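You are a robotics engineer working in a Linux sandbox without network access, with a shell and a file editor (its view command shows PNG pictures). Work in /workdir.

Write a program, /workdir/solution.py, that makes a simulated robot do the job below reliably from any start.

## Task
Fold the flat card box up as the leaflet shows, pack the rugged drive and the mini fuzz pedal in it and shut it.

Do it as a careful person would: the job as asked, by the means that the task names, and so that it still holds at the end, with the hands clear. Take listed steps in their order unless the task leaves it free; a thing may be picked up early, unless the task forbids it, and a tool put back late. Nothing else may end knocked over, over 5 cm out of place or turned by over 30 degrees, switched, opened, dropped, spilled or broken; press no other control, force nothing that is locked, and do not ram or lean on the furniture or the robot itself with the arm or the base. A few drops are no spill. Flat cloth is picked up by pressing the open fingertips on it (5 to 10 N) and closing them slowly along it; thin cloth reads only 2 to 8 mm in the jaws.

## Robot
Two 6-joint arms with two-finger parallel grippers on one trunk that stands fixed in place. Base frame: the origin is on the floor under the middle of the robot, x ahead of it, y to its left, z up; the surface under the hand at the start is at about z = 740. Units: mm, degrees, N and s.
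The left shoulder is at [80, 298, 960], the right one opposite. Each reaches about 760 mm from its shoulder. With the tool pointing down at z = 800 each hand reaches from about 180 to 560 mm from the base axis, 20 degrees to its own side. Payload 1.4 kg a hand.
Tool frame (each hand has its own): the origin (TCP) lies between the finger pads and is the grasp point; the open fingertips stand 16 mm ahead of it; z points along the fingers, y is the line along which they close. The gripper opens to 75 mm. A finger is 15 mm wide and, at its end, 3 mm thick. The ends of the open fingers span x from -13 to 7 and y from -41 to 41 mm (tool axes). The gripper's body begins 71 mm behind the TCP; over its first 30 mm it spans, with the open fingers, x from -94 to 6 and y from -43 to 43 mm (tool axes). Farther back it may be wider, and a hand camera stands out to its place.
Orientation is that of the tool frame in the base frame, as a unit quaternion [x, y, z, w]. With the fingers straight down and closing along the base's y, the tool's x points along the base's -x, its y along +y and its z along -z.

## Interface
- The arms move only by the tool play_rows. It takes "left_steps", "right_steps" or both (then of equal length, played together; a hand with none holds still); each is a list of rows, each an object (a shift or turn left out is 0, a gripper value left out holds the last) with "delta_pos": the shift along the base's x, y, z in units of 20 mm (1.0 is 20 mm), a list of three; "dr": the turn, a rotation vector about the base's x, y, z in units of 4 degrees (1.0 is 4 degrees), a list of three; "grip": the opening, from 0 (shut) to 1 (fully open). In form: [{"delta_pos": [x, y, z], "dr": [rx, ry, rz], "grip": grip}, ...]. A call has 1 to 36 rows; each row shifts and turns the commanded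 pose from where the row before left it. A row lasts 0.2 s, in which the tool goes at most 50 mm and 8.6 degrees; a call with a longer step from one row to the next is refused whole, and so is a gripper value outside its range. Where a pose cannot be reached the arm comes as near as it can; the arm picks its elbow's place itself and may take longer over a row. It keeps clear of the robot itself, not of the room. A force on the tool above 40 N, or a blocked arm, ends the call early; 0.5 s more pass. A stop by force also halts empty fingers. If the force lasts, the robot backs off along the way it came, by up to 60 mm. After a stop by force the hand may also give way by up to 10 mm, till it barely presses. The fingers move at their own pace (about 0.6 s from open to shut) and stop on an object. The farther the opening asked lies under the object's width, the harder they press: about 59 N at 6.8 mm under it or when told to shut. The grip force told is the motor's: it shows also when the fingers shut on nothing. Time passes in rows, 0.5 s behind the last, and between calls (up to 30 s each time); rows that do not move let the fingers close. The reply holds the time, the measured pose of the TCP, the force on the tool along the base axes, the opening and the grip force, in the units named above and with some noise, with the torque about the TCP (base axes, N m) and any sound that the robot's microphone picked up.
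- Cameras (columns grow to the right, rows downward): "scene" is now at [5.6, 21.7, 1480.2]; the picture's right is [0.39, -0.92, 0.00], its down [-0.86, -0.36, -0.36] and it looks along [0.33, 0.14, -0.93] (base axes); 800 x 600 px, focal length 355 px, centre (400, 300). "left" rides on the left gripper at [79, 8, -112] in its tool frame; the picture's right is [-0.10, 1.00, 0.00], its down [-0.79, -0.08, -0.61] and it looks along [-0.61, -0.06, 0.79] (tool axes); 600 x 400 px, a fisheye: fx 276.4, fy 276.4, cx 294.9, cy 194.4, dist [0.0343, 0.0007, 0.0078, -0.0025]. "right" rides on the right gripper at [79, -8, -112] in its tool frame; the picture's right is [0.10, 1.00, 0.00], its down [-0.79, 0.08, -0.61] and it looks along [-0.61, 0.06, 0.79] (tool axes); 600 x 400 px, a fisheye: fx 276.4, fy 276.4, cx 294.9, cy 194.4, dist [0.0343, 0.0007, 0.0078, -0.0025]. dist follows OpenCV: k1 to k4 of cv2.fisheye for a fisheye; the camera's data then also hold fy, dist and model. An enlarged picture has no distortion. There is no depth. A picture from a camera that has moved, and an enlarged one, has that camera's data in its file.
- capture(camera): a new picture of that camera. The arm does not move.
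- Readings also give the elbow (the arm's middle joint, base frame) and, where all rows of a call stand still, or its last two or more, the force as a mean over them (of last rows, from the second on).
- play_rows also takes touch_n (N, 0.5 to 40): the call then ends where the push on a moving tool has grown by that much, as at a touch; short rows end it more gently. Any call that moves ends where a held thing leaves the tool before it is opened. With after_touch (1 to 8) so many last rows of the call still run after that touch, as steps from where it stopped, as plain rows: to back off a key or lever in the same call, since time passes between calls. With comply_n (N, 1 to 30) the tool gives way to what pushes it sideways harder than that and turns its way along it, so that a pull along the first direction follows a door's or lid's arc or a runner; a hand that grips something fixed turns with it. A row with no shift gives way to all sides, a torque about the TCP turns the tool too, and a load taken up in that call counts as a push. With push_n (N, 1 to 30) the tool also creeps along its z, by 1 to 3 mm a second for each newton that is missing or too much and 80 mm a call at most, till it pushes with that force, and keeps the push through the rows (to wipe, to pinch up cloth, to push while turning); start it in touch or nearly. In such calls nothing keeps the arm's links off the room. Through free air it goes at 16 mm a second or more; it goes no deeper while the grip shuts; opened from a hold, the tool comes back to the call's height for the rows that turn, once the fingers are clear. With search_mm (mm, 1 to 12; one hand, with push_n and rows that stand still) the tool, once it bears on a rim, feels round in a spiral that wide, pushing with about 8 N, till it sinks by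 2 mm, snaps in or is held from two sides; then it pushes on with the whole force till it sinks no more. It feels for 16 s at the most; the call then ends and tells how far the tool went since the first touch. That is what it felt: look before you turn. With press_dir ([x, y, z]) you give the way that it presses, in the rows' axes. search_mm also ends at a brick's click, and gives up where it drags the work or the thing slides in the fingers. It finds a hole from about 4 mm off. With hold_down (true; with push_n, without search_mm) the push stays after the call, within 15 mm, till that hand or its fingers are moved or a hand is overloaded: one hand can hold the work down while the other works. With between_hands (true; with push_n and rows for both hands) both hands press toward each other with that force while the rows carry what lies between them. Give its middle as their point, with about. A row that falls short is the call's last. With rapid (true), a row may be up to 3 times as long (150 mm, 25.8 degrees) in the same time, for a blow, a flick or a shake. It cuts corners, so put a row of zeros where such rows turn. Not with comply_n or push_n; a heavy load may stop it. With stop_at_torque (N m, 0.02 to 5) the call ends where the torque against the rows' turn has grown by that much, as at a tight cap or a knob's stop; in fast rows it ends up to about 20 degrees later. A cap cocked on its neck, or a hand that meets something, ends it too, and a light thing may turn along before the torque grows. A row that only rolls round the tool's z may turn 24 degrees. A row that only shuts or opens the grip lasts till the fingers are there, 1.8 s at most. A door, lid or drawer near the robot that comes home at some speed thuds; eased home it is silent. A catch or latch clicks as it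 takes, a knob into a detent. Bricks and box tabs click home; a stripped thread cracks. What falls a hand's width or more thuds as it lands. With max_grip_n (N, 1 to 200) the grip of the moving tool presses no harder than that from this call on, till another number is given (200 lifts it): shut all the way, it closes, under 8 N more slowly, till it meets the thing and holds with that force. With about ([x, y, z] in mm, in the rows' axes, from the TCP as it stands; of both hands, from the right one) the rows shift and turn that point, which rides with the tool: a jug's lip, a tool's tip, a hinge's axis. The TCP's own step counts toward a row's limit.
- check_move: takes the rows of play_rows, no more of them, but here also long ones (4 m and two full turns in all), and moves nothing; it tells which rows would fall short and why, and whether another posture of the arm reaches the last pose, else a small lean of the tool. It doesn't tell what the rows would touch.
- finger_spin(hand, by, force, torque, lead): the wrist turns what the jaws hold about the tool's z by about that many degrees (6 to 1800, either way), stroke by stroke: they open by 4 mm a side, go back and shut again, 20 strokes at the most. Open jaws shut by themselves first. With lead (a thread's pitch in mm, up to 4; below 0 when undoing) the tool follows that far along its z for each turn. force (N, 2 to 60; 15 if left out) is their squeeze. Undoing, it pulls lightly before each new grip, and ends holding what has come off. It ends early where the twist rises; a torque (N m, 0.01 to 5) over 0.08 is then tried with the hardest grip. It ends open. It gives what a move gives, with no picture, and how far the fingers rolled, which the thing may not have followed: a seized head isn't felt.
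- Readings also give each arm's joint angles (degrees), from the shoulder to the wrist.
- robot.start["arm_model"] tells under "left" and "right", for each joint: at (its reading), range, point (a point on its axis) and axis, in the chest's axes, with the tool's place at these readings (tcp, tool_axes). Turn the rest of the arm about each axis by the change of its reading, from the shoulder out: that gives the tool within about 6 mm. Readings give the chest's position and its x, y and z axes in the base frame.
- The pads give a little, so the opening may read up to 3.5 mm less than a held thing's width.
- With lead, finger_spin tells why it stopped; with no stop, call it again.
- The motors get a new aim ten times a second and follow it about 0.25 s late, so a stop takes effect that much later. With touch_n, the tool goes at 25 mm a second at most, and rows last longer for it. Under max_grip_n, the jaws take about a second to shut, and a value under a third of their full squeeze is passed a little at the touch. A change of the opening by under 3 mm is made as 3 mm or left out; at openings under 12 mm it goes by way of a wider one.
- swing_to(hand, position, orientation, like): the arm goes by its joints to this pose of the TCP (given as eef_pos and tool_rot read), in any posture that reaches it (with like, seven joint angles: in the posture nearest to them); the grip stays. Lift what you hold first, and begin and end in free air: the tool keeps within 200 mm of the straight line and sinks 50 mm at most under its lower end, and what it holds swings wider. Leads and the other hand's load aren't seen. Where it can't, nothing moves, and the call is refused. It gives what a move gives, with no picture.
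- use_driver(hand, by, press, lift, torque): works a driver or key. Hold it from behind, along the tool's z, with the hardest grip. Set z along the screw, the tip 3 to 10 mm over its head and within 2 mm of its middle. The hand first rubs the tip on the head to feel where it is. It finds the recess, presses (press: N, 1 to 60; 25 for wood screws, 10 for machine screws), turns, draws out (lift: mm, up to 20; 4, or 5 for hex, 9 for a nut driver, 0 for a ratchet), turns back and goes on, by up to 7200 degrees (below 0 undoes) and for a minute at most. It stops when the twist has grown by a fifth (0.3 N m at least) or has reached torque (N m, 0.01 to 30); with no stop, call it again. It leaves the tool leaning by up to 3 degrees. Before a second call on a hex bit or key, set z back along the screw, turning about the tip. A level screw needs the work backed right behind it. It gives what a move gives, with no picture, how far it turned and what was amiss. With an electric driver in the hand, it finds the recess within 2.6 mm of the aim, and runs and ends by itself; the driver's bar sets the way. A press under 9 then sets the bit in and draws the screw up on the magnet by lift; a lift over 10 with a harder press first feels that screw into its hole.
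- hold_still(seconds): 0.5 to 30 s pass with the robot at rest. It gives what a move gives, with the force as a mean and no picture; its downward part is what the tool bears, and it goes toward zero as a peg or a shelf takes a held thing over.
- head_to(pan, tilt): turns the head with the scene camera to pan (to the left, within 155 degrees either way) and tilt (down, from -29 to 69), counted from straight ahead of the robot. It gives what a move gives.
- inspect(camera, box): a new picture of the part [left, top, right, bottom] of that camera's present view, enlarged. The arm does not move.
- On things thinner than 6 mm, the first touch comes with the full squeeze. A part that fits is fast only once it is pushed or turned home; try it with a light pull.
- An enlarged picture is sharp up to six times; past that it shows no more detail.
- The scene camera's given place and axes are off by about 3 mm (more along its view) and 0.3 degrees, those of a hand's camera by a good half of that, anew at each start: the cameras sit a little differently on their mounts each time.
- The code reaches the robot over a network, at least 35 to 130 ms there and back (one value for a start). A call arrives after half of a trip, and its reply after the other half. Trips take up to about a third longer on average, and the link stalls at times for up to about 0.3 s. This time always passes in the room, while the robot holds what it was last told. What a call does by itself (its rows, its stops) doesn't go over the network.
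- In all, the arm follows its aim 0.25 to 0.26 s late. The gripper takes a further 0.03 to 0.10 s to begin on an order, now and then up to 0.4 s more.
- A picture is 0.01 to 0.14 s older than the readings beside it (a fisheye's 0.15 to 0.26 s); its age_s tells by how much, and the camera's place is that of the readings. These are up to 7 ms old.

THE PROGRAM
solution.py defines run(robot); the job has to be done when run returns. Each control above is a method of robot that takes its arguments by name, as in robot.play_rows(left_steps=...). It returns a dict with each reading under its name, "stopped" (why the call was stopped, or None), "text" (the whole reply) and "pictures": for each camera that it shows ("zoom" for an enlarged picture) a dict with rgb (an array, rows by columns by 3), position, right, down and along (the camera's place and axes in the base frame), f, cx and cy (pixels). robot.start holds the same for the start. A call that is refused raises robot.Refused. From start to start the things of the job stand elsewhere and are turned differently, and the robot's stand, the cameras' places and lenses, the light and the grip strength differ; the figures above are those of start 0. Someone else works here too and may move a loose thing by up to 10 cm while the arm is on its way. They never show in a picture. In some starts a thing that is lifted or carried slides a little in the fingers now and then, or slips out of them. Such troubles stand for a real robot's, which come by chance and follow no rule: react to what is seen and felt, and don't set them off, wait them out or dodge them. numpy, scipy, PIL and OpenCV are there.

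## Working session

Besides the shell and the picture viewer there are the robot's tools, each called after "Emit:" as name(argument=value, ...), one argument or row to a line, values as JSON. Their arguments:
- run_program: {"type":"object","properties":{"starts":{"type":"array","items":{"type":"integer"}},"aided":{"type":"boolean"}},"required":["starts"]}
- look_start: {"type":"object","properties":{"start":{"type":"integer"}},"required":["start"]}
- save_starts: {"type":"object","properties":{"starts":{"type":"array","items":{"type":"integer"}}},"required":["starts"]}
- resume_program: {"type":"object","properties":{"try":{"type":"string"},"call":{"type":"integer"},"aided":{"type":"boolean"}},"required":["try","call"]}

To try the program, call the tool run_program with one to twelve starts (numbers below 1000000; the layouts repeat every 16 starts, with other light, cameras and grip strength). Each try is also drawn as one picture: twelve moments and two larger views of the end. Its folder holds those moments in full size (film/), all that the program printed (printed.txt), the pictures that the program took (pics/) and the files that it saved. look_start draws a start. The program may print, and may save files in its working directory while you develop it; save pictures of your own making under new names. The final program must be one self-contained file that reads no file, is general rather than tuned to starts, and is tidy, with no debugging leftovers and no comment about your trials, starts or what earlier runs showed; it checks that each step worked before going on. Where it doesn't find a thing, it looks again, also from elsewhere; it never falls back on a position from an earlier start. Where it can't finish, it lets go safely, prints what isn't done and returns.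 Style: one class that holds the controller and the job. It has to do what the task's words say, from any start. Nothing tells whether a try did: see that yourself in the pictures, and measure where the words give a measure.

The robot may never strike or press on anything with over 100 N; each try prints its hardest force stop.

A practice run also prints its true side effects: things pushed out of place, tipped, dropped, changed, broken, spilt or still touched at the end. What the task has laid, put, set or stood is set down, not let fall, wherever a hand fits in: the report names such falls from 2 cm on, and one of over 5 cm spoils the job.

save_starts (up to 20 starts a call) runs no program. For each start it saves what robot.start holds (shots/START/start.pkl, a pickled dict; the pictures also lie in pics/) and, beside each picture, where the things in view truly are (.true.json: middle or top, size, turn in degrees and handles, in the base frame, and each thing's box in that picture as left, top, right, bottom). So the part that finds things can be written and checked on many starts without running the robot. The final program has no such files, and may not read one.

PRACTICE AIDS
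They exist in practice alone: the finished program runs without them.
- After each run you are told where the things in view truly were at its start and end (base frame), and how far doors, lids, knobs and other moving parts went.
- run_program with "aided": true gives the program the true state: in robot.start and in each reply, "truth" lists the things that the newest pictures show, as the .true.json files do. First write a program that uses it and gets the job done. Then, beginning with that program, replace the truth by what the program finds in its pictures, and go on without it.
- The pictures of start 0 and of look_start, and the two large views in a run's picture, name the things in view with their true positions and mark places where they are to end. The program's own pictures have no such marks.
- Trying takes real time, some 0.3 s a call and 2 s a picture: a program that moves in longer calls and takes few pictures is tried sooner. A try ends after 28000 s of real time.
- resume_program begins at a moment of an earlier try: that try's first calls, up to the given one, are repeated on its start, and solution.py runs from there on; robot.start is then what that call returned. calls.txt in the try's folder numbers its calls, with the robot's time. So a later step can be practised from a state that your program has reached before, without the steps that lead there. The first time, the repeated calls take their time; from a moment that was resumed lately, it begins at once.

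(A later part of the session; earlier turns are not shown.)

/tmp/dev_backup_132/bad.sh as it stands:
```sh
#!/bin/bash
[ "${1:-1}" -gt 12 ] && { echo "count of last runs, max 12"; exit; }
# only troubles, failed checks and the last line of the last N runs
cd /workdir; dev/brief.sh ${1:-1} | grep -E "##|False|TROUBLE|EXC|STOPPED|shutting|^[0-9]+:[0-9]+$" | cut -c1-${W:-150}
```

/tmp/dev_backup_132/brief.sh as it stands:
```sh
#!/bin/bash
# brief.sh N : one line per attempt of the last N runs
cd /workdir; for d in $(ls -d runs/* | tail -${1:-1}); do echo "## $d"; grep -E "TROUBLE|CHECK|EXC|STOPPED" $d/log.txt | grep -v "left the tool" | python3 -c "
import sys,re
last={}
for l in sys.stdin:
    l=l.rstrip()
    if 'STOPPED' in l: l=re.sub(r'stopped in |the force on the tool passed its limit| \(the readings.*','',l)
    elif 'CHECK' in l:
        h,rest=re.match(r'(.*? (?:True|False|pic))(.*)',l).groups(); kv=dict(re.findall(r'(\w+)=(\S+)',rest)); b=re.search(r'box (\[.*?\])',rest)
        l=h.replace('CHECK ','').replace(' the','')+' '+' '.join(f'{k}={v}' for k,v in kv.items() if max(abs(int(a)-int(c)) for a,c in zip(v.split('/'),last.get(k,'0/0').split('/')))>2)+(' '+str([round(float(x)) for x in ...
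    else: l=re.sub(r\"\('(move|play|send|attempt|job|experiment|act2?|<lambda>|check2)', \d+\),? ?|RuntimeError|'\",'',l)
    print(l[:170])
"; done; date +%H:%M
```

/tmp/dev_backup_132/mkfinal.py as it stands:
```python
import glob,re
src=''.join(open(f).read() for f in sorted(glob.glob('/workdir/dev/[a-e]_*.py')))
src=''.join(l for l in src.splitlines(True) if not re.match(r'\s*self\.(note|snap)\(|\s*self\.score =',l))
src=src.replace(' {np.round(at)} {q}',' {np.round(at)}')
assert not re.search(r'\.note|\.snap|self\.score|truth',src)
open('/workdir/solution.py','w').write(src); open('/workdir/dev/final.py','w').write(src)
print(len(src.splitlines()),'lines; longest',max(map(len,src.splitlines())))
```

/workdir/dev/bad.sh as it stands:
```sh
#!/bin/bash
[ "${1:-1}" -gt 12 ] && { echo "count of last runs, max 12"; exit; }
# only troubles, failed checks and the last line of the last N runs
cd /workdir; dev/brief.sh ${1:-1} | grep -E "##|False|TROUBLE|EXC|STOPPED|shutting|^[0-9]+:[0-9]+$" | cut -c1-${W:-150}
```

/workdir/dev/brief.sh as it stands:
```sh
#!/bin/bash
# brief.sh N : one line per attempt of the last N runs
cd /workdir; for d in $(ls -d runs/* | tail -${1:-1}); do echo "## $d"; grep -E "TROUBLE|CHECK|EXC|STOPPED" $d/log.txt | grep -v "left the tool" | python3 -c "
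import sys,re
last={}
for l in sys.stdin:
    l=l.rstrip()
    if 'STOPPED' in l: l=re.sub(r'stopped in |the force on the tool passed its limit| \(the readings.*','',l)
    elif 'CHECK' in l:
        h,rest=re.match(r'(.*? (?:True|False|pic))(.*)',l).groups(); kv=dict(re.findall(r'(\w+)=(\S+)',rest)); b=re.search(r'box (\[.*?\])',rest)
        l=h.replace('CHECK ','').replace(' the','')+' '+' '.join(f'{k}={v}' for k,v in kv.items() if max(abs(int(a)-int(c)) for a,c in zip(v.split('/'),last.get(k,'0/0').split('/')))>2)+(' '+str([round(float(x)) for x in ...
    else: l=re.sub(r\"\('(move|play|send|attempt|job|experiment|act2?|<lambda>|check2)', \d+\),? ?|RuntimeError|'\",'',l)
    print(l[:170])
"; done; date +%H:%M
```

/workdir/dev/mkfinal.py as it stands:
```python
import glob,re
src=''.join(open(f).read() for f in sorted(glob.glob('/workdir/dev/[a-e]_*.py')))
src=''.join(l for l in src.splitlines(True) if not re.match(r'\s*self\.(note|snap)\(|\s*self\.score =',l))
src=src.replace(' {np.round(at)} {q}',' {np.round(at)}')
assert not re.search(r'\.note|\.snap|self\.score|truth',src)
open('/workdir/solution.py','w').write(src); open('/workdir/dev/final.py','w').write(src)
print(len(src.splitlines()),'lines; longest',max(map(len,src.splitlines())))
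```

```bash
cd /workdir && W=130 dev/bad.sh 12 | grep -v "making room"
```

```text
## runs/135_start106
202 STOPPED row 2 (left hand):  at 40 N
620 shutting lid True lb=90/95 rb=90/98 T=85/85 I=94/95 B=87/88 L=91/90 fl=88/86 [397,75,5]
## runs/135_start56
366 STOPPED row 2 (left hand):  at 40 N
386 TROUBLE [(raise_front, 1265), (crease_top, 1288)] (the top does not bend)
393 folding front wall up False ls=84/88 rs=91/90 rf=82/82 rb=98/98 F=0/5 T=6/0 [386,97,3]
671 shutting lid True lb=90/94 rb=90/98 T=87/85 I=92/95 B=87/88 L=92/90 fl=87/86 [367,99,5]
## runs/135_start57
278 folding front wall up False  [403,70,3]
575 shutting lid True lb=89/96 rb=89/98 T=90/85 I=89/95 B=87/88 L=95/92 fl=85/86 [372,84,10]
## runs/135_start59
294 STOPPED row 2 (left hand):  at 40 N
573 shutting lid True lb=90/98 rb=90/97 T=88/85 I=91/95 B=87/88 L=93/94 fl=86/86 [385,79,3]
## runs/135_start60
171 folding right side up False  [400,66,0]
561 shutting lid True lb=90/96 rb=90/94 T=90/85 I=89/95 B=87/88 L=92/90 fl=87/86 [389,76,2]
## runs/135_start61
521 shutting lid True rb=89/95 T=90/85 I=89/95 B=87/88 L=94/90 fl=86/86 [385,80,3]
## runs/135_start62
284 folding front wall up False  [392,76,1]
568 shutting lid True lb=89/95 rb=89/97 T=86/85 I=93/95 B=87/88 L=96/92 fl=84/86 [371,85,8]
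## runs/135_start63
237 folding right side up False  [399,72,1]
629 shutting lid True lb=89/96 rb=89/95 T=90/85 I=90/95 B=87/88 L=96/94 fl=84/86 [376,83,6]
## runs/135_start66
346 folding front wall up False  [405,76,5]
631 shutting lid True lb=89/95 rb=89/99 T=90/85 I=89/95 B=87/88 L=96/92 fl=84/86 [373,85,13]
## runs/135_start67
582 shutting lid True lb=90/95 rb=90/95 T=86/85 I=93/95 B=87/88 L=92/92 fl=87/86 [363,98,6]
## runs/135_start68
247 folding right side up False  [397,71,-2]
267 folding right side up False  [398,64,-2]
457 bending back wall False F=89/89 T=80/85 I=98/95 B=0/4 [384,77,1]
659 shutting lid True lb=90/95 rb=90/100 T=91/85 I=88/95 B=87/88 L=94/94 fl=86/86 [391,78,4]
## runs/135_start90
602 shutting lid True lb=90/96 rb=90/96 T=87/85 I=92/95 B=87/88 L=93/94 fl=87/86 [395,84,7]
19:56
```

View /workdir/runs/135_start63/film.png

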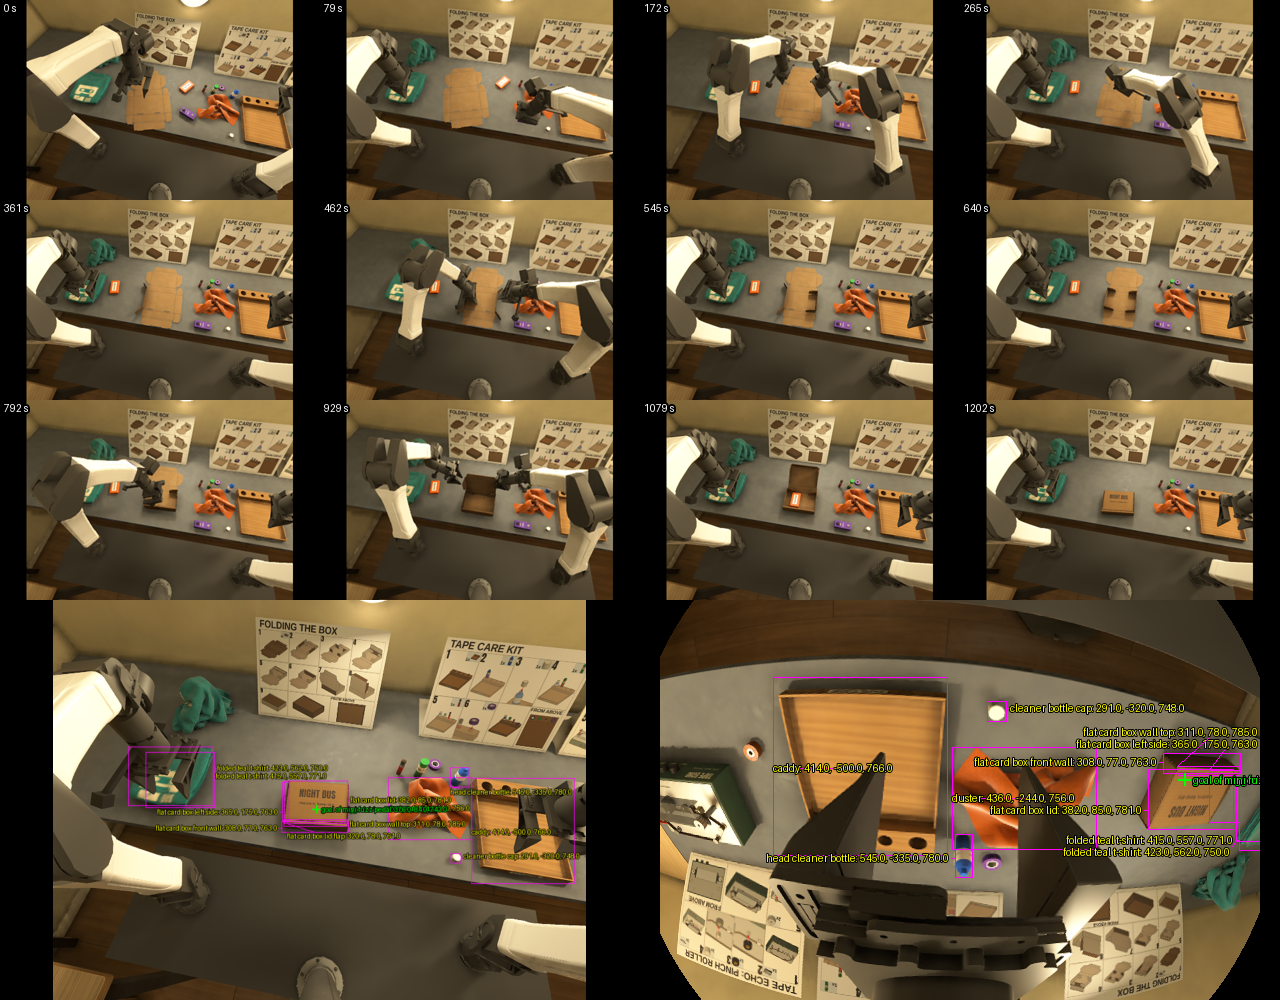

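```bash
cd /workdir && sed -n '/def wing_clamp/,$p' dev/d_job.py; for d in runs/135_*; do echo $d $(grep "CHECK shutting" $d/log.txt | grep -oE "(lw|rw|L|fl)=[-0-9/]+" ) $(grep -E "press_lid" $d/log.txt | sed -E 's/ +/ /g' | awk '{print $1}' | tr '\n' ' '); done
```

```text
    def wing_clamp(self, hand, wing, gap, force=0.0, out=0, back=90, lid=4, ahead=0):
        """The waypoint at which the near fingertip bears on the wing, the far finger being behind the lid."""
        s = SIGN[hand]
        at, _ = folded(hand + ' wing', {'back': back, 'lid': lid, hand + ' wing': wing}, (182, s * 111, 0))
        axes = ry(90 - back - lid) @ lean(55, -88 * s, -88 * s)
        return self.spot(at + [ahead, s * (out + 3), 0], axes, gap, -s, (0, -s * force, 0))

    def fold_wing(self, hand, slant=36):
        """Twist the held wing in, then clamp it flat against the lid, so that it springs back to just over square."""
        def brace(force):
            return {OTHER[hand]: dict(push=rz(self.box[2]) @ [-1.5, SIGN[hand] * force, -3])}

        def clamp(ahead):
            self.go(hand, **self.wing_clamp(hand, 68, 42, out=12, ahead=ahead), speed=30, within=3)
            for wing, gap, force in (70, 42, 0.5), (90, 40, 3), (110, 32, 4), (130, 24, 4), (150, 16, 3), (170, 0, 1):
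                point = self.wing_clamp(hand, wing, gap, force, ahead=ahead * gap / 42)
                self.move(15, **{hand: [point, dict(seconds=0.4)]}, **brace(force))
                if self.width(hand) > max(gap + 5, 12):
                    clear = self.wing_clamp(hand, 90, 50, out=20, ahead=ahead)
                    self.move(30, **{hand: [dict(gap=50), clear]}, **brace(0))
                    return False
            return True

        def grip(*step):
            return self.wing_grip(hand, 90, 4, *step, slant=slant)
        twist = [grip(wing) for wing in np.linspace(self.folds[hand + ' wing'], 135, 10)[1:]]
        self.move(40, 20, **{hand: twist + [dict(seconds=3)]}, **brace(0))
        self.check_grip(hand, 1, 6, f'the {hand} wing')
        self.move(50, 25, **{hand: [grip(115), grip(95), grip(70), grip(70, 24), grip(70, 24, 45)]})
        self.move(80, 35, True, **{hand: [self.wing_grip(hand, 90, 4, 20, 40, 60),
                                          self.wing_clamp(hand, 68, 42, out=35)]})
        if not any(clamp(ahead + 2 * SIGN[hand]) for ahead in (2, 11, 20, -7)):
            raise RuntimeError(f'the {hand} wing does not fold')
        # Card that stays clamped flat goes on yielding.
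        self.move(**{hand: dict(gap=self.width(hand) + 3.3)})
        self.folds[hand + ' wing'] = 98

    def release_wing(self, hand, back, lid, ahead):
        """Open the clamp; with ahead below 0 the far finger stays close behind the lid and takes the wing's spring."""
        steps = (162, self.opening[hand], 0, 0), (150, 30, 0, ahead), (110, 50, 0, ahead), (90, 50, 30, ahead)
        self.move(30, **{hand: [self.wing_clamp(hand, wing, gap, 0, out, back, lid, shift)
                                for wing, gap, out, shift in steps]})

    def fold_lid_parts(self):
        try:
            slant = self.raise_lid()
            self.fold_wing('right')
            self.fold_wing('left', slant)
            self.release_wing('right', 90, 4, -14)
            self.travel(right=self.spot((50, -130, 230), lean(30, 90, 85), 42))
            self.track_tray()
            self.fold_flap()
        finally:
            # The lid's spring would shove the tray away from the opening left hand.
            if self.push['right'][2] > -10:
                self.let_go('right')
                self.travel(right=self.spot((-10, -130, 200), lean(35, 90, 70)))
                self.hold_floor('right', -12, -30, 35, 45, 45, 12)
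        self.release_wing('left', 84, 0, 0)

    def hook_lid(self, back, lid):
        """Hook the lid's top with the far finger and draw it upright."""
        def hook(back, lid, depth, force=0.0, behind=0, up=0):
            slant = max(0, 105 - back - lid)
            at, axes = folded('lid', dict(back=back, lid=lid), (232.6 - depth * cosd(slant), -12, -depth * sind(slant)))
            return self.spot(at + [behind, 0, up], lean(33, -62, -85), 75, 1, force * np.minimum(axes[:, 2], [1, 0, 0]))
        self.travel(left=hook(back, lid, 21, 0, 25, 75))
        self.move(60, 25, True, left=hook(back, lid, 21, 0, 25))
        self.move(40, left=[hook(back + 10, lid, 21, 0.4), hook(back / 2 + 50, lid / 2 + 5, 22, 0.9),
                            hook(90, 24, 24, 1.7)])

    def hold_rim(self):
        """Pin the box with the right fingers on the top of its front wall, beside the flap's way."""
        def spot(z, push=(0, 0, 0)):
            return self.spot((-63.5, -73, z), ry(-5) @ lean(40, 90, 150), push=push)
        self.travel(right=spot(95))
        self.go('right', **spot(54), speed=40, within=2)
        self.move(15, right=[spot(48), dict(spot(47, (1, 1.5, -12)), seconds=1)])

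    def tuck_flap(self):
        """Hold the lid down with the far finger; the near one turns the flap in and guides it behind the front wall."""
        hinge = np.array([70, -20, 44.5])

        def pinch(lid, pitch, gap, press, shove=0.0, run=78):
            """The far fingertip on the lid, run mm from its hinge, and the hand pitched against it."""
            swing = ry(90 - lid)
            return self.spot(hinge + swing @ [-run, 0, 5.5], swing @ ry(-pitch) @ lean(38, -90, -90), gap, 1,
                             (shove, 0, -press))

        def felt():
            """The lid's angle and the far fingertip's run."""
            x, _, z = self.fingertip('left', 1) - hinge
            self.note('felt', atand(-x, z) + atand(5.5, np.hypot(x, z)), np.hypot(x, z))
            return atand(-x, z) + atand(5.5, np.hypot(x, z)), np.hypot(x, z)
        self.move(22, 15, left=[pinch(35, 60, 75, 1.1, -1.5, 98), pinch(51, 42, 75, 1.5, -1.2, 90),
                                pinch(66, 26, 75, 1.6, -0.4, 80), dict(seconds=1)])
        press = 1.8 + np.clip(0.4 * (66 - felt()[0]), -1.3, 1.5)
        self.move(15, left=pinch(66, 26, 66, press, 0.8))
        for shove in (1.4, 2.3, 3.2, 4.1, 5):
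            self.move(8, left=[pinch(67, 31, 48, press, shove), dict(seconds=0.6)])
            if felt()[1] < 80:
                break
        self.move(15, 12, left=pinch(74, 30, 48, press + 0.6, shove))
        for press in press + np.arange(0.6, 5, 1.2):
            self.move(15, 12, left=[pinch(81, 25, 48, press, 0.7 * shove), dict(seconds=0.4)])
            if felt()[0] > 78:
                break
        if felt()[0] < 71:
            raise RuntimeError('the flap does not go in')
        # The near finger must be off the lid's end before the hand turns, or the jaws lever the lid open.
        self.move(20, 12, left=[pinch(81, 22, 56, press, -1.5, 80), pinch(82, 17, 68, press, -1.5, 80)])
        self.move(40, right=[dict(push=0 * UP), dict(at=self.on_box(-85, -90, 58))])
        self.move(20, 15, left=[pinch(84, 0, 68, press, -0.4, 80), pinch(87, -14, 68, press + 1, -0.4, 80)])
        for press in (9, 13):
            self.move(20, left=[pinch(93, -18, 68, press, -1, 84), dict(seconds=0.6)])
            if felt()[0] > 91:
                break
        self.call('hold_still', seconds=12)

    def press_lid(self):
        """Press a lid home whose flap is already behind the front wall."""
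        axes = lean(35, -90)
        self.travel(left=self.spot((-30, 0, 110), axes))
        self.move(25, left=[self.spot((-30, 0, 55), axes, push=-3 * UP), self.spot((-30, 0, 45), axes, push=-10 * UP)])
        self.call('hold_still', seconds=20)
        self.rise('left')

    def shut_lid(self):
        self.hold_rim()
        self.hook_lid(self.folds['back'], self.folds['lid'])
        self.tuck_flap()
        self.rise('left')
runs/135_start106 L=91/90 fl=88/86 lw=100/100 rw=101/101
runs/135_start56 L=92/90 fl=87/86 lw=100/101 rw=101/102
runs/135_start57 L=95/92 fl=85/86 lw=95/96 rw=98/98
runs/135_start59 L=93/94 fl=86/86 lw=100/103 rw=98/97
runs/135_start60 L=92/90 fl=87/86 lw=98/96 rw=101/102
runs/135_start61 L=94/90 fl=86/86 lw=95/95 rw=101/102
runs/135_start62 L=96/92 fl=84/86 lw=99/99 rw=100/103
runs/135_start63 L=96/94 fl=84/86 lw=95/96 rw=96/99
runs/135_start66 L=96/92 fl=84/86 lw=100/100 rw=98/97
runs/135_start67 L=92/92 fl=87/86 lw=100/100 rw=100/101
runs/135_start68 L=94/94 fl=86/86 lw=98/99 rw=101/101
runs/135_start90 L=93/94 fl=87/86 lw=95/96 rw=100/102
```

```bash
cd /workdir && python3 dev/mkfinal.py && python3 -m pyflakes solution.py 2>&1 | head; cp dev/final.py dev/final_136.py; grep -nE "open\(|pickle|print\(" solution.py
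```

```text
1803 lines; longest 120
python3.13: No module named pyflakes
618:                    print(f'withdrawing the {hand} hand: {trouble}')
1599:                print(f'{what}: {trouble}')
1796:            print('The box is folded, packed and shut.')
1798:            print(f'Stopped, as {trouble}. Not done: {"; ".join(stages)}.')
```

Emit:
run_program(
  starts=[1012,1013,1014,1015,1016,1017,1018,1019,1020,1021,1022,1023],
)

```text
start 1012: the program ran to its end; ended at 1133 s after 596 calls; force stops 0; side effects: none; picture: runs/136_start1012/film.png
truly, at the start (base frame, mm): flat card box middle [450.0, 191.0, 741.0], turned -122.0 degrees; rugged drive middle [566.0, -74.0, 749.0], turned 15.0 degrees; flat card box inside top [451.0, 191.0, 743.0], turned -122.0 degrees; mini fuzz pedal middle [439.0, -42.0, 756.0], turned 58.0 degrees; flat card box inner wall middle [333.0, 264.0, 741.0], turned to 0.0 degrees (shut 90.0, open 0.0); flat card box wall top middle [354.0, 251.0, 741.0], turned to 0.0 degrees (shut 90.0, open 0.0); flat card box front wall middle [375.0, 238.0, 741.0], turned to -0.0 degrees (shut 90.0, open 0.0); cleaner bottle cap middle [341.0, -320.0, 748.0], turned 90.0 degrees; flat card box left front ear middle [432.0, 335.0, 741.0], turned to 0.0 degrees (shut 90.0, open 0.0); flat card box right front ear middle [314.0, 143.0, 741.0], turned to -0.0 degrees (shut 90.0, open 0.0); flat card box left side middle [509.0, 288.0, 741.0], turned to 0.0 degrees (shut 90.0, open 0.0); flat card box right side middle [391.0, 95.0, 741.0], turned to 0.0 degrees (shut 90.0, open 0.0); caddy middle [464.0, -500.0, 766.0], turned -90.0 degrees; flat card box back wall middle [525.0, 145.0, 741.0], turned to 0.0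 degrees (shut 90.0, open 0.0); flat card box left back ear middle [584.0, 242.0, 741.0], turned to 0.0 degrees (shut 90.0, open 0.0); duster middle [486.0, -244.0, 756.0], its own corners [[472.0, -128.0, 742.0], [413.0, -217.0, 741.0], [402.0, -337.0, 741.0], [553.0, -251.0, 741.0]], 29% lying open
truly, at the end (base frame, mm): flat card box middle [390.0, 77.0, 741.0], turned -88.0 degrees; rugged drive middle [393.0, 110.0, 752.0], turned 92.0 degrees; flat card box inside top [392.0, 77.0, 743.0], turned -88.0 degrees; cleaner bottle cap middle [341.0, -320.0, 748.0], turned 90.0 degrees; flat card box left side middle [387.0, 168.0, 763.0], turned to 90.3 degrees (shut 90.0, open 0.0); flat card box left lid wing middle [392.0, 163.0, 768.0], turned to 92.5 degrees (shut 90.0, open 0.0); folded teal t-shirt middle [465.0, 557.0, 771.0], turned -89.0 degrees; duster middle [486.0, -244.0, 755.0], its own corners [[469.0, -126.0, 742.0], [413.0, -217.0, 741.0], [402.0, -337.0, 741.0], [553.0, -250.0, 741.0]], 30% lying open; caddy middle [464.0, -500.0, 766.0], turned -90.0 degrees; folded teal t-shirt middle [473.0, 562.0, 750.0], turned -91.0 degrees; flat card box wall top middle [327.0, 75.0, 785.0], turned to 88.2 degrees (shut 90.0, open 0.0); flat card box left back ear middle [451.0, 146.0, 763.0], turned to 90.0 degrees (shut 90.0, open 0.0); flat card box front wall middle [324.0, 75.0, 763.0], turned to 89.3 degrees (shut 90.0, open 0.0); flat card box lid flap middle [335.0, 75.0, 766.0], turned to 86.1 degrees (shut 90.0, open 0.0); flat card box inner wall middle [331.0, 75.0, 764.0], turned to 90.9 degrees (shut 90.0, open 0.0); flat card box lid middle [398.0, 77.0, 784.0], turned to 93.4 degrees (shut 90.0, open 0.0)
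truly, parts that move: flat card box inner wall turns from 90 (shut) to 0 (open) degrees: 0 at the start, -0.3 to 109.2 on the way, 90.9 at the end; flat card box wall top turns from 90 (shut) to 0 (open) degrees: 0 at the start, -0.1 to 98.8 on the way, 88.2 at the end; flat card box front wall turns from 90 (shut) to 0 (open) degrees: -0 at the start, -0 to 91.1 on the way, 89.3 at the end; flat card box left front ear turns from 90 (shut) to 0 (open) degrees: 0 at the start, -70.9 to 140 on the way, 89.6 at the end; flat card box right front ear turns from 90 (shut) to 0 (open) degrees: -0 at the start, -70.1 to 143 on the way, 89.5 at the end; flat card box left side turns from 90 (shut) to 0 (open) degrees: 0 at the start, 0 to 158.4 on the way, 90.3 at the end; flat card box right side turns from 90 (shut) to 0 (open) degrees: 0 at the start, -0.1 to 158.2 on the way, 89.8 at the end; flat card box back wall turns from 90 (shut) to 0 (open) degrees: 0 at the start, -0.2 to 90.8 on the way, 87.2 at the end
The box is folded, packed and shut.

start 1013: the program ran to its end; ended at 1164 s after 613 calls; force stops 0; side effects: none; picture: runs/136_start1013/film.png
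truly, at the start (base frame, mm): flat card box middle [464.0, 283.0, 741.0], turned -90.0 degrees; rugged drive middle [615.0, 0.0, 749.0], turned 123.0 degrees; flat card box inside top [466.0, 283.0, 743.0], turned -90.0 degrees; mini fuzz pedal middle [457.0, 43.0, 756.0], turned 91.0 degrees; cleaner bottle cap middle [341.0, -270.0, 748.0], turned 90.0 degrees; flat card box inner wall middle [326.0, 282.0, 741.0], turned to 0.0 degrees (shut 90.0, open 0.0); flat card box wall top middle [351.0, 282.0, 741.0], turned to -0.0 degrees (shut 90.0, open 0.0); caddy middle [464.0, -450.0, 766.0], turned -90.0 degrees; flat card box front wall middle [376.0, 282.0, 741.0], turned to -0.0 degrees (shut 90.0, open 0.0); flat card box right front ear middle [374.0, 169.0, 741.0], turned to -0.0 degrees (shut 90.0, open 0.0); duster middle [486.0, -194.0, 756.0], its own corners [[472.0, -78.0, 742.0], [413.0, -167.0, 741.0], [402.0, -287.0, 741.0], [554.0, -200.0, 741.0]], 29% lying open; flat card box left front ear middle [373.0, 395.0, 741.0], turned to -0.0 degrees (shut 90.0, open 0.0); flat card box right side middle [464.0, 169.0, 741.0], turned to 0.0 degrees (shut 90.0, open 0.0); cracked roller middle [425.0, -650.0, 747.0], turned -90.0 degrees; head cleaner bottle middle [595.0, -285.0, 780.0], turned -90.0 degrees; flat card box left side middle [464.0, 396.0, 741.0], turned to 0.0 degrees (shut 90.0, open 0.0)
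truly, at the end (base frame, mm): flat card box middle [374.0, 93.0, 741.0], turned -86.0 degrees; rugged drive middle [374.0, 125.0, 752.0], turned 93.0 degrees; flat card box inside top [376.0, 94.0, 743.0], turned -86.0 degrees; cleaner bottle cap middle [341.0, -270.0, 748.0], turned 90.0 degrees; flat card box left side middle [368.0, 185.0, 763.0], turned to 90.2 degrees (shut 90.0, open 0.0); flat card box left lid wing middle [373.0, 178.0, 769.0], turned to 98.3 degrees (shut 90.0, open 0.0); caddy middle [464.0, -450.0, 766.0], turned -90.0 degrees; flat card box wall top middle [311.0, 89.0, 785.0], turned to 86.9 degrees (shut 90.0, open 0.0); flat card box lid flap middle [319.0, 90.0, 767.0], turned to 86.5 degrees (shut 90.0, open 0.0); flat card box front wall middle [307.0, 89.0, 763.0], turned to 89.3 degrees (shut 90.0, open 0.0); flat card box inner wall middle [315.0, 89.0, 764.0], turned to 92.1 degrees (shut 90.0, open 0.0); flat card box lid middle [381.0, 94.0, 784.0], turned to 92.9 degrees (shut 90.0, open 0.0); duster middle [486.0, -194.0, 756.0], its own corners [[472.0, -78.0, 742.0], [413.0, -167.0, 741.0], [402.0, -287.0, 741.0], [554.0, -200.0, 741.0]], 29% lying open; folded teal t-shirt middle [464.0, 607.0, 771.0], turned -89.0 degrees; cracked roller middle [425.0, -650.0, 747.0], turned -90.0 degrees; folded teal t-shirt middle [473.0, 612.0, 750.0], turned -91.0 degrees
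truly, parts that move: flat card box inner wall turns from 90 (shut) to 0 (open) degrees: 0 at the start, -1.5 to 111.3 on the way, 92.1 at the end; flat card box wall top turns from 90 (shut) to 0 (open) degrees: -0 at the start, -0.9 to 98.9 on the way, 86.9 at the end; flat card box front wall turns from 90 (shut) to 0 (open) degrees: -0 at the start, -0 to 90.8 on the way, 89.3 at the end; flat card box right front ear turns from 90 (shut) to 0 (open) degrees: -0 at the start, -72.6 to 142.9 on the way, 89.5 at the end; flat card box left front ear turns from 90 (shut) to 0 (open) degrees: -0 at the start, -70.4 to 141.9 on the way, 89.6 at the end; flat card box right side turns from 90 (shut) to 0 (open) degrees: 0 at the start, -0.1 to 158.9 on the way, 90.3 at the end; flat card box left side turns from 90 (shut) to 0 (open) degrees: 0 at the start, 0 to 158.2 on the way, 90.2 at the end; flat card box left back ear turns from 90 (shut) to 0 (open) degrees: 0 at the start, -70.4 to 163 on the way, 89.7 at the end
The box is folded, packed and shut.

start 1014: the program ran to its end; ended at 1290 s after 735 calls; force stops 0; side effects: none; picture: runs/136_start1014/film.png
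truly, at the start (base frame, mm): flat card box middle [386.0, 166.0, 741.0], turned -103.0 degrees; rugged drive middle [507.0, -55.0, 749.0], turned -103.0 degrees; flat card box inside top [388.0, 165.0, 743.0], turned -103.0 degrees; mini fuzz pedal middle [299.0, -76.0, 756.0], turned -38.0 degrees; cleaner bottle cap middle [241.0, -320.0, 748.0], turned 90.0 degrees; flat card box front wall middle [300.0, 185.0, 741.0], turned to -0.0 degrees (shut 90.0, open 0.0); flat card box wall top middle [275.0, 191.0, 741.0], turned to 0.0 degrees (shut 90.0, open 0.0); caddy middle [364.0, -500.0, 766.0], turned -90.0 degrees; flat card box inner wall middle [252.0, 196.0, 741.0], turned to 0.0 degrees (shut 90.0, open 0.0); flat card box right front ear middle [273.0, 75.0, 741.0], turned to -0.0 degrees (shut 90.0, open 0.0); flat card box left front ear middle [323.0, 296.0, 741.0], turned to -0.0 degrees (shut 90.0, open 0.0); duster middle [386.0, -244.0, 756.0], its own corners [[372.0, -128.0, 742.0], [313.0, -217.0, 741.0], [302.0, -337.0, 741.0], [453.0, -251.0, 741.0]], 29% lying open; flat card box right side middle [361.0, 55.0, 741.0], turned to 0.0 degrees (shut 90.0, open 0.0); head cleaner bottle middle [495.0, -335.0, 780.0], turned -90.0 degrees; flat card box left side middle [411.0, 276.0, 741.0], turned to 0.0 degrees (shut 90.0, open 0.0); flat card box back wall middle [472.0, 146.0, 741.0], turned to -0.0 degrees (shut 90.0, open 0.0)
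truly, at the end (base frame, mm): flat card box middle [375.0, 86.0, 741.0], turned -82.0 degrees; rugged drive middle [376.0, 117.0, 752.0], turned -83.0 degrees; flat card box inside top [377.0, 86.0, 743.0], turned -82.0 degrees; mini fuzz pedal middle [383.0, 50.0, 759.0], turned -82.0 degrees; cleaner bottle cap middle [241.0, -320.0, 748.0], turned 90.0 degrees; duster middle [386.0, -244.0, 756.0], its own corners [[372.0, -128.0, 742.0], [313.0, -217.0, 741.0], [302.0, -337.0, 741.0], [453.0, -251.0, 741.0]], 29% lying open; folded teal t-shirt middle [365.0, 557.0, 771.0], turned -89.0 degrees; caddy middle [364.0, -500.0, 766.0], turned -90.0 degrees; folded teal t-shirt middle [373.0, 562.0, 750.0], turned -91.0 degrees; flat card box left lid wing middle [367.0, 172.0, 772.0], turned to 91.5 degrees (shut 90.0, open 0.0); flat card box left side middle [363.0, 177.0, 763.0], turned to 89.9 degrees (shut 90.0, open 0.0); head cleaner bottle middle [495.0, -335.0, 780.0], turned -90.0 degrees; flat card box left back ear middle [429.0, 161.0, 763.0], turned to 89.7 degrees (shut 90.0, open 0.0); swab tube middle [500.0, -215.0, 780.0], turned -90.0 degrees; flat card box wall top middle [312.0, 77.0, 785.0], turned to 86.2 degrees (shut 90.0, open 0.0); flat card box lid flap middle [320.0, 78.0, 775.0], turned to 88.9 degrees (shut 90.0, open 0.0)
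truly, parts that move: flat card box front wall turns from 90 (shut) to 0 (open) degrees: -0 at the start, -0.2 to 91.2 on the way, 89.3 at the end; flat card box wall top turns from 90 (shut) to 0 (open) degrees: 0 at the start, 0 to 97.9 on the way, 86.2 at the end; flat card box inner wall turns from 90 (shut) to 0 (open) degrees: 0 at the start, -1.2 to 111.6 on the way, 92.9 at the end; flat card box right front ear turns from 90 (shut) to 0 (open) degrees: -0 at the start, -40.4 to 141 on the way, 89.5 at the end; flat card box left front ear turns from 90 (shut) to 0 (open) degrees: -0 at the start, -68.8 to 144.8 on the way, 89.6 at the end; flat card box right side turns from 90 (shut) to 0 (open) degrees: 0 at the start, -0.2 to 149.7 on the way, 89.5 at the end; flat card box left side turns from 90 (shut) to 0 (open) degrees: 0 at the start, 0 to 157.8 on the way, 89.9 at the end; flat card box back wall turns from 90 (shut) to 0 (open) degrees: -0 at the start, -0.1 to 90.8 on the way, 86.8 at the end
The box is folded, packed and shut.

start 1015: the program ran to its end; ended at 808 s after 426 calls; force stops 0; side effects: none; picture: runs/136_start1015/film.png
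truly, at the start (base frame, mm): flat card box middle [468.0, 97.0, 741.0], turned -71.0 degrees; rugged drive middle [626.0, -119.0, 749.0], turned -119.0 degrees; flat card box inside top [470.0, 98.0, 743.0], turned -71.0 degrees; mini fuzz pedal middle [380.0, -175.0, 756.0], turned 94.0 degrees; folded teal t-shirt middle [464.0, 457.0, 771.0], turned -89.0 degrees; folded teal t-shirt middle [473.0, 462.0, 750.0], turned -91.0 degrees; flat card box right front ear middle [420.0, -39.0, 741.0], turned to -0.0 degrees (shut 90.0, open 0.0); flat card box inner wall middle [338.0, 52.0, 741.0], turned to 0.0 degrees (shut 90.0, open 0.0); flat card box wall top middle [361.0, 60.0, 741.0], turned to -0.0 degrees (shut 90.0, open 0.0); flat card box front wall middle [385.0, 68.0, 741.0], turned to -0.0 degrees (shut 90.0, open 0.0); flat card box right side middle [505.0, -10.0, 741.0], turned to 0.0 degrees (shut 90.0, open 0.0); duster middle [486.0, -344.0, 756.0], its own corners [[472.0, -228.0, 742.0], [413.0, -317.0, 741.0], [402.0, -437.0, 741.0], [554.0, -350.0, 741.0]], 29% lying open; cleaner bottle cap middle [341.0, -420.0, 748.0], turned 90.0 degrees; dust brush middle [600.0, -255.0, 776.0], turned -90.0 degrees; flat card box left side middle [431.0, 204.0, 741.0], turned to 0.0 degrees (shut 90.0, open 0.0); flat card box left back ear middle [513.0, 233.0, 741.0], turned to 0.0 degrees (shut 90.0, open 0.0)
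truly, at the end (base frame, mm): flat card box middle [430.0, 65.0, 741.0], turned -102.0 degrees; rugged drive middle [627.0, -133.0, 749.0], turned -108.0 degrees; flat card box inside top [432.0, 65.0, 743.0], turned -102.0 degrees; mini fuzz pedal middle [380.0, -175.0, 756.0], turned 94.0 degrees; cleaner bottle cap middle [341.0, -420.0, 748.0], turned 90.0 degrees; folded teal t-shirt middle [464.0, 457.0, 771.0], turned -89.0 degrees; folded teal t-shirt middle [473.0, 462.0, 750.0], turned -91.0 degrees; duster middle [486.0, -344.0, 756.0], its own corners [[472.0, -228.0, 742.0], [413.0, -317.0, 741.0], [402.0, -437.0, 741.0], [554.0, -350.0, 741.0]], 29% lying open; flat card box left front ear middle [386.0, 150.0, 771.0], turned to 93.5 degrees (shut 90.0, open 0.0); flat card box inner wall middle [341.0, 84.0, 808.0], turned to 1.3 degrees (shut 90.0, open 0.0); flat card box wall top middle [349.0, 83.0, 785.0], turned to 1.2 degrees (shut 90.0, open 0.0); flat card box left side middle [451.0, 162.0, 762.0], turned to 68.9 degrees (shut 90.0, open 0.0); flat card box front wall middle [357.0, 81.0, 762.0], turned to 68.5 degrees (shut 90.0, open 0.0); head cleaner bottle middle [595.0, -435.0, 780.0], turned -90.0 degrees; swab tube middle [600.0, -315.0, 780.0], turned -90.0 degrees; flat card box left back ear middle [507.0, 127.0, 770.0], turned to 92.8 degrees (shut 90.0, open 0.0)
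truly, parts that move: flat card box right front ear turns from 90 (shut) to 0 (open) degrees: -0 at the start, -73.7 to 156.4 on the way, 93.8 at the end; flat card box inner wall turns from 90 (shut) to 0 (open) degrees: 0 at the start, -1.7 to 12.1 on the way, 1.3 at the end; flat card box wall top turns from 90 (shut) to 0 (open) degrees: -0 at the start, -0.7 to 14.5 on the way, 1.2 at the end; flat card box front wall turns from 90 (shut) to 0 (open) degrees: -0 at the start, -0 to 115.2 on the way, 68.5 at the end; flat card box right side turns from 90 (shut) to 0 (open) degrees: 0 at the start, 0 to 159.3 on the way, 72.8 at the end; flat card box left side turns from 90 (shut) to 0 (open) degrees: 0 at the start, 0 to 147.5 on the way, 68.9 at the end; flat card box left back ear turns from 90 (shut) to 0 (open) degrees: 0 at the start, -31.4 to 161.3 on the way, 92.8 at the end; flat card box left front ear turns from 90 (shut) to 0 (open) degrees: -0 at the start, -31.5 to 156.3 on the way, 93.5 at the end
locking the front wall: the inner wall slipped from under the finger
locking the front wall: the inner wall slipped from under the finger
locking the front wall: the inner wall slipped from under the finger
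locking the front wall: the inner wall slipped from under the finger
locking the front wall: the inner wall slipped from under the finger
locking the front wall: the inner wall slipped from under the finger
Stopped, as locking the front wall did not work. Not done: the front wall; the back wall; the wings and the flap; packing; shutting the lid.

start 1016: the program ran to its end; ended at 1161 s after 633 calls; force stops 1, the hardest at 40 N; side effects: none; picture: runs/136_start1016/film.png
truly, at the start (base frame, mm): flat card box middle [286.0, 208.0, 741.0], turned -75.0 degrees; rugged drive middle [450.0, 7.0, 749.0], turned -69.0 degrees; flat card box inside top [288.0, 209.0, 743.0], turned -75.0 degrees; mini fuzz pedal middle [310.0, -26.0, 756.0], turned 112.0 degrees; flat card box left side middle [256.0, 317.0, 741.0], turned to 0.0 degrees (shut 90.0, open 0.0); caddy middle [314.0, -450.0, 766.0], turned -90.0 degrees; flat card box left back ear middle [341.0, 340.0, 741.0], turned to 0.0 degrees (shut 90.0, open 0.0); flat card box left front ear middle [169.0, 293.0, 741.0], turned to -0.0 degrees (shut 90.0, open 0.0); head cleaner bottle middle [445.0, -285.0, 780.0], turned -90.0 degrees; flat card box back wall middle [371.0, 232.0, 741.0], turned to -0.0 degrees (shut 90.0, open 0.0); flat card box front wall middle [201.0, 185.0, 741.0], turned to -0.0 degrees (shut 90.0, open 0.0); cleaner bottle cap middle [191.0, -270.0, 748.0], turned 90.0 degrees; flat card box wall top middle [177.0, 178.0, 741.0], turned to -0.0 degrees (shut 90.0, open 0.0); flat card box inner wall middle [154.0, 172.0, 741.0], turned to -0.0 degrees (shut 90.0, open 0.0); duster middle [336.0, -194.0, 756.0], its own corners [[322.0, -78.0,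 742.0], [263.0, -167.0, 741.0], [252.0, -287.0, 741.0], [404.0, -200.0, 741.0]], 29% lying open; flat card box left lid wing middle [426.0, 354.0, 741.0], turned to 0.0 degrees (shut 90.0, open 0.0)
truly, at the end (base frame, mm): flat card box middle [370.0, 95.0, 741.0], turned -86.0 degrees; rugged drive middle [373.0, 125.0, 752.0], turned -87.0 degrees; flat card box inside top [372.0, 95.0, 743.0], turned -86.0 degrees; mini fuzz pedal middle [373.0, 57.0, 759.0], turned 93.0 degrees; cleaner bottle cap middle [191.0, -270.0, 748.0], turned 90.0 degrees; caddy middle [314.0, -450.0, 766.0], turned -90.0 degrees; head cleaner bottle middle [445.0, -285.0, 780.0], turned -90.0 degrees; duster middle [336.0, -194.0, 756.0], its own corners [[322.0, -78.0, 742.0], [263.0, -167.0, 741.0], [252.0, -287.0, 741.0], [404.0, -200.0, 741.0]], 29% lying open; flat card box left side middle [364.0, 186.0, 763.0], turned to 89.9 degrees (shut 90.0, open 0.0); flat card box left lid wing middle [369.0, 181.0, 769.0], turned to 95.1 degrees (shut 90.0, open 0.0); folded teal t-shirt middle [314.0, 607.0, 771.0], turned -89.0 degrees; folded teal t-shirt middle [323.0, 612.0, 750.0], turned -91.0 degrees; flat card box wall top middle [306.0, 91.0, 785.0], turned to 89.3 degrees (shut 90.0, open 0.0); flat card box left back ear middle [429.0, 166.0, 763.0], turned to 90.0 degrees (shut 90.0, open 0.0); cracked roller middle [275.0, -650.0, 747.0], turned -90.0 degrees; swab tube middle [450.0, -165.0, 780.0], turned -90.0 degrees
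truly, parts that move: flat card box left side turns from 90 (shut) to 0 (open) degrees: 0 at the start, 0 to 157.8 on the way, 89.9 at the end; flat card box left back ear turns from 90 (shut) to 0 (open) degrees: 0 at the start, -68.7 to 162.5 on the way, 90 at the end; flat card box left front ear turns from 90 (shut) to 0 (open) degrees: -0 at the start, -68.7 to 138.9 on the way, 89.5 at the end; flat card box back wall turns from 90 (shut) to 0 (open) degrees: -0 at the start, -0.4 to 90.8 on the way, 87.1 at the end; flat card box front wall turns from 90 (shut) to 0 (open) degrees: -0 at the start, -0.1 to 90.8 on the way, 89.3 at the end; flat card box wall top turns from 90 (shut) to 0 (open) degrees: -0 at the start, -0 to 98 on the way, 89.3 at the end; flat card box inner wall turns from 90 (shut) to 0 (open) degrees: -0 at the start, -0 to 110.2 on the way, 89.7 at the end; flat card box left lid wing turns from 90 (shut) to 0 (open) degrees: 0 at the start, -1.5 to 172 on the way, 95.1 at the end
The box is folded, packed and shut.

start 1017: the program ran to its end; ended at 1102 s after 606 calls; force stops 0; side effects: none; picture: runs/136_start1017/film.png
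truly, at the start (base frame, mm): flat card box middle [394.0, 47.0, 741.0], turned -71.0 degrees; rugged drive middle [507.0, -165.0, 749.0], turned 179.0 degrees; flat card box inside top [396.0, 48.0, 743.0], turned -71.0 degrees; mini fuzz pedal middle [299.0, -156.0, 756.0], turned -137.0 degrees; flat card box left front ear middle [272.0, 124.0, 741.0], turned to -0.0 degrees (shut 90.0, open 0.0); flat card box left side middle [357.0, 154.0, 741.0], turned to 0.0 degrees (shut 90.0, open 0.0); flat card box front wall middle [311.0, 18.0, 741.0], turned to -0.0 degrees (shut 90.0, open 0.0); caddy middle [364.0, -600.0, 766.0], turned -90.0 degrees; flat card box wall top middle [287.0, 10.0, 741.0], turned to -0.0 degrees (shut 90.0, open 0.0); flat card box inner wall middle [264.0, 2.0, 741.0], turned to -0.0 degrees (shut 90.0, open 0.0); cleaner bottle cap middle [241.0, -420.0, 748.0], turned 90.0 degrees; flat card box left back ear middle [440.0, 183.0, 741.0], turned to 0.0 degrees (shut 90.0, open 0.0); flat card box back wall middle [478.0, 77.0, 741.0], turned to -0.0 degrees (shut 90.0, open 0.0); head cleaner bottle middle [495.0, -435.0, 780.0], turned -90.0 degrees; flat card box right front ear middle [346.0, -89.0, 741.0], turned to -0.0 degrees (shut 90.0, open 0.0); flat card box right side middle [431.0, -59.0, 741.0], turned to 0.0 degrees (shut 90.0, open 0.0)
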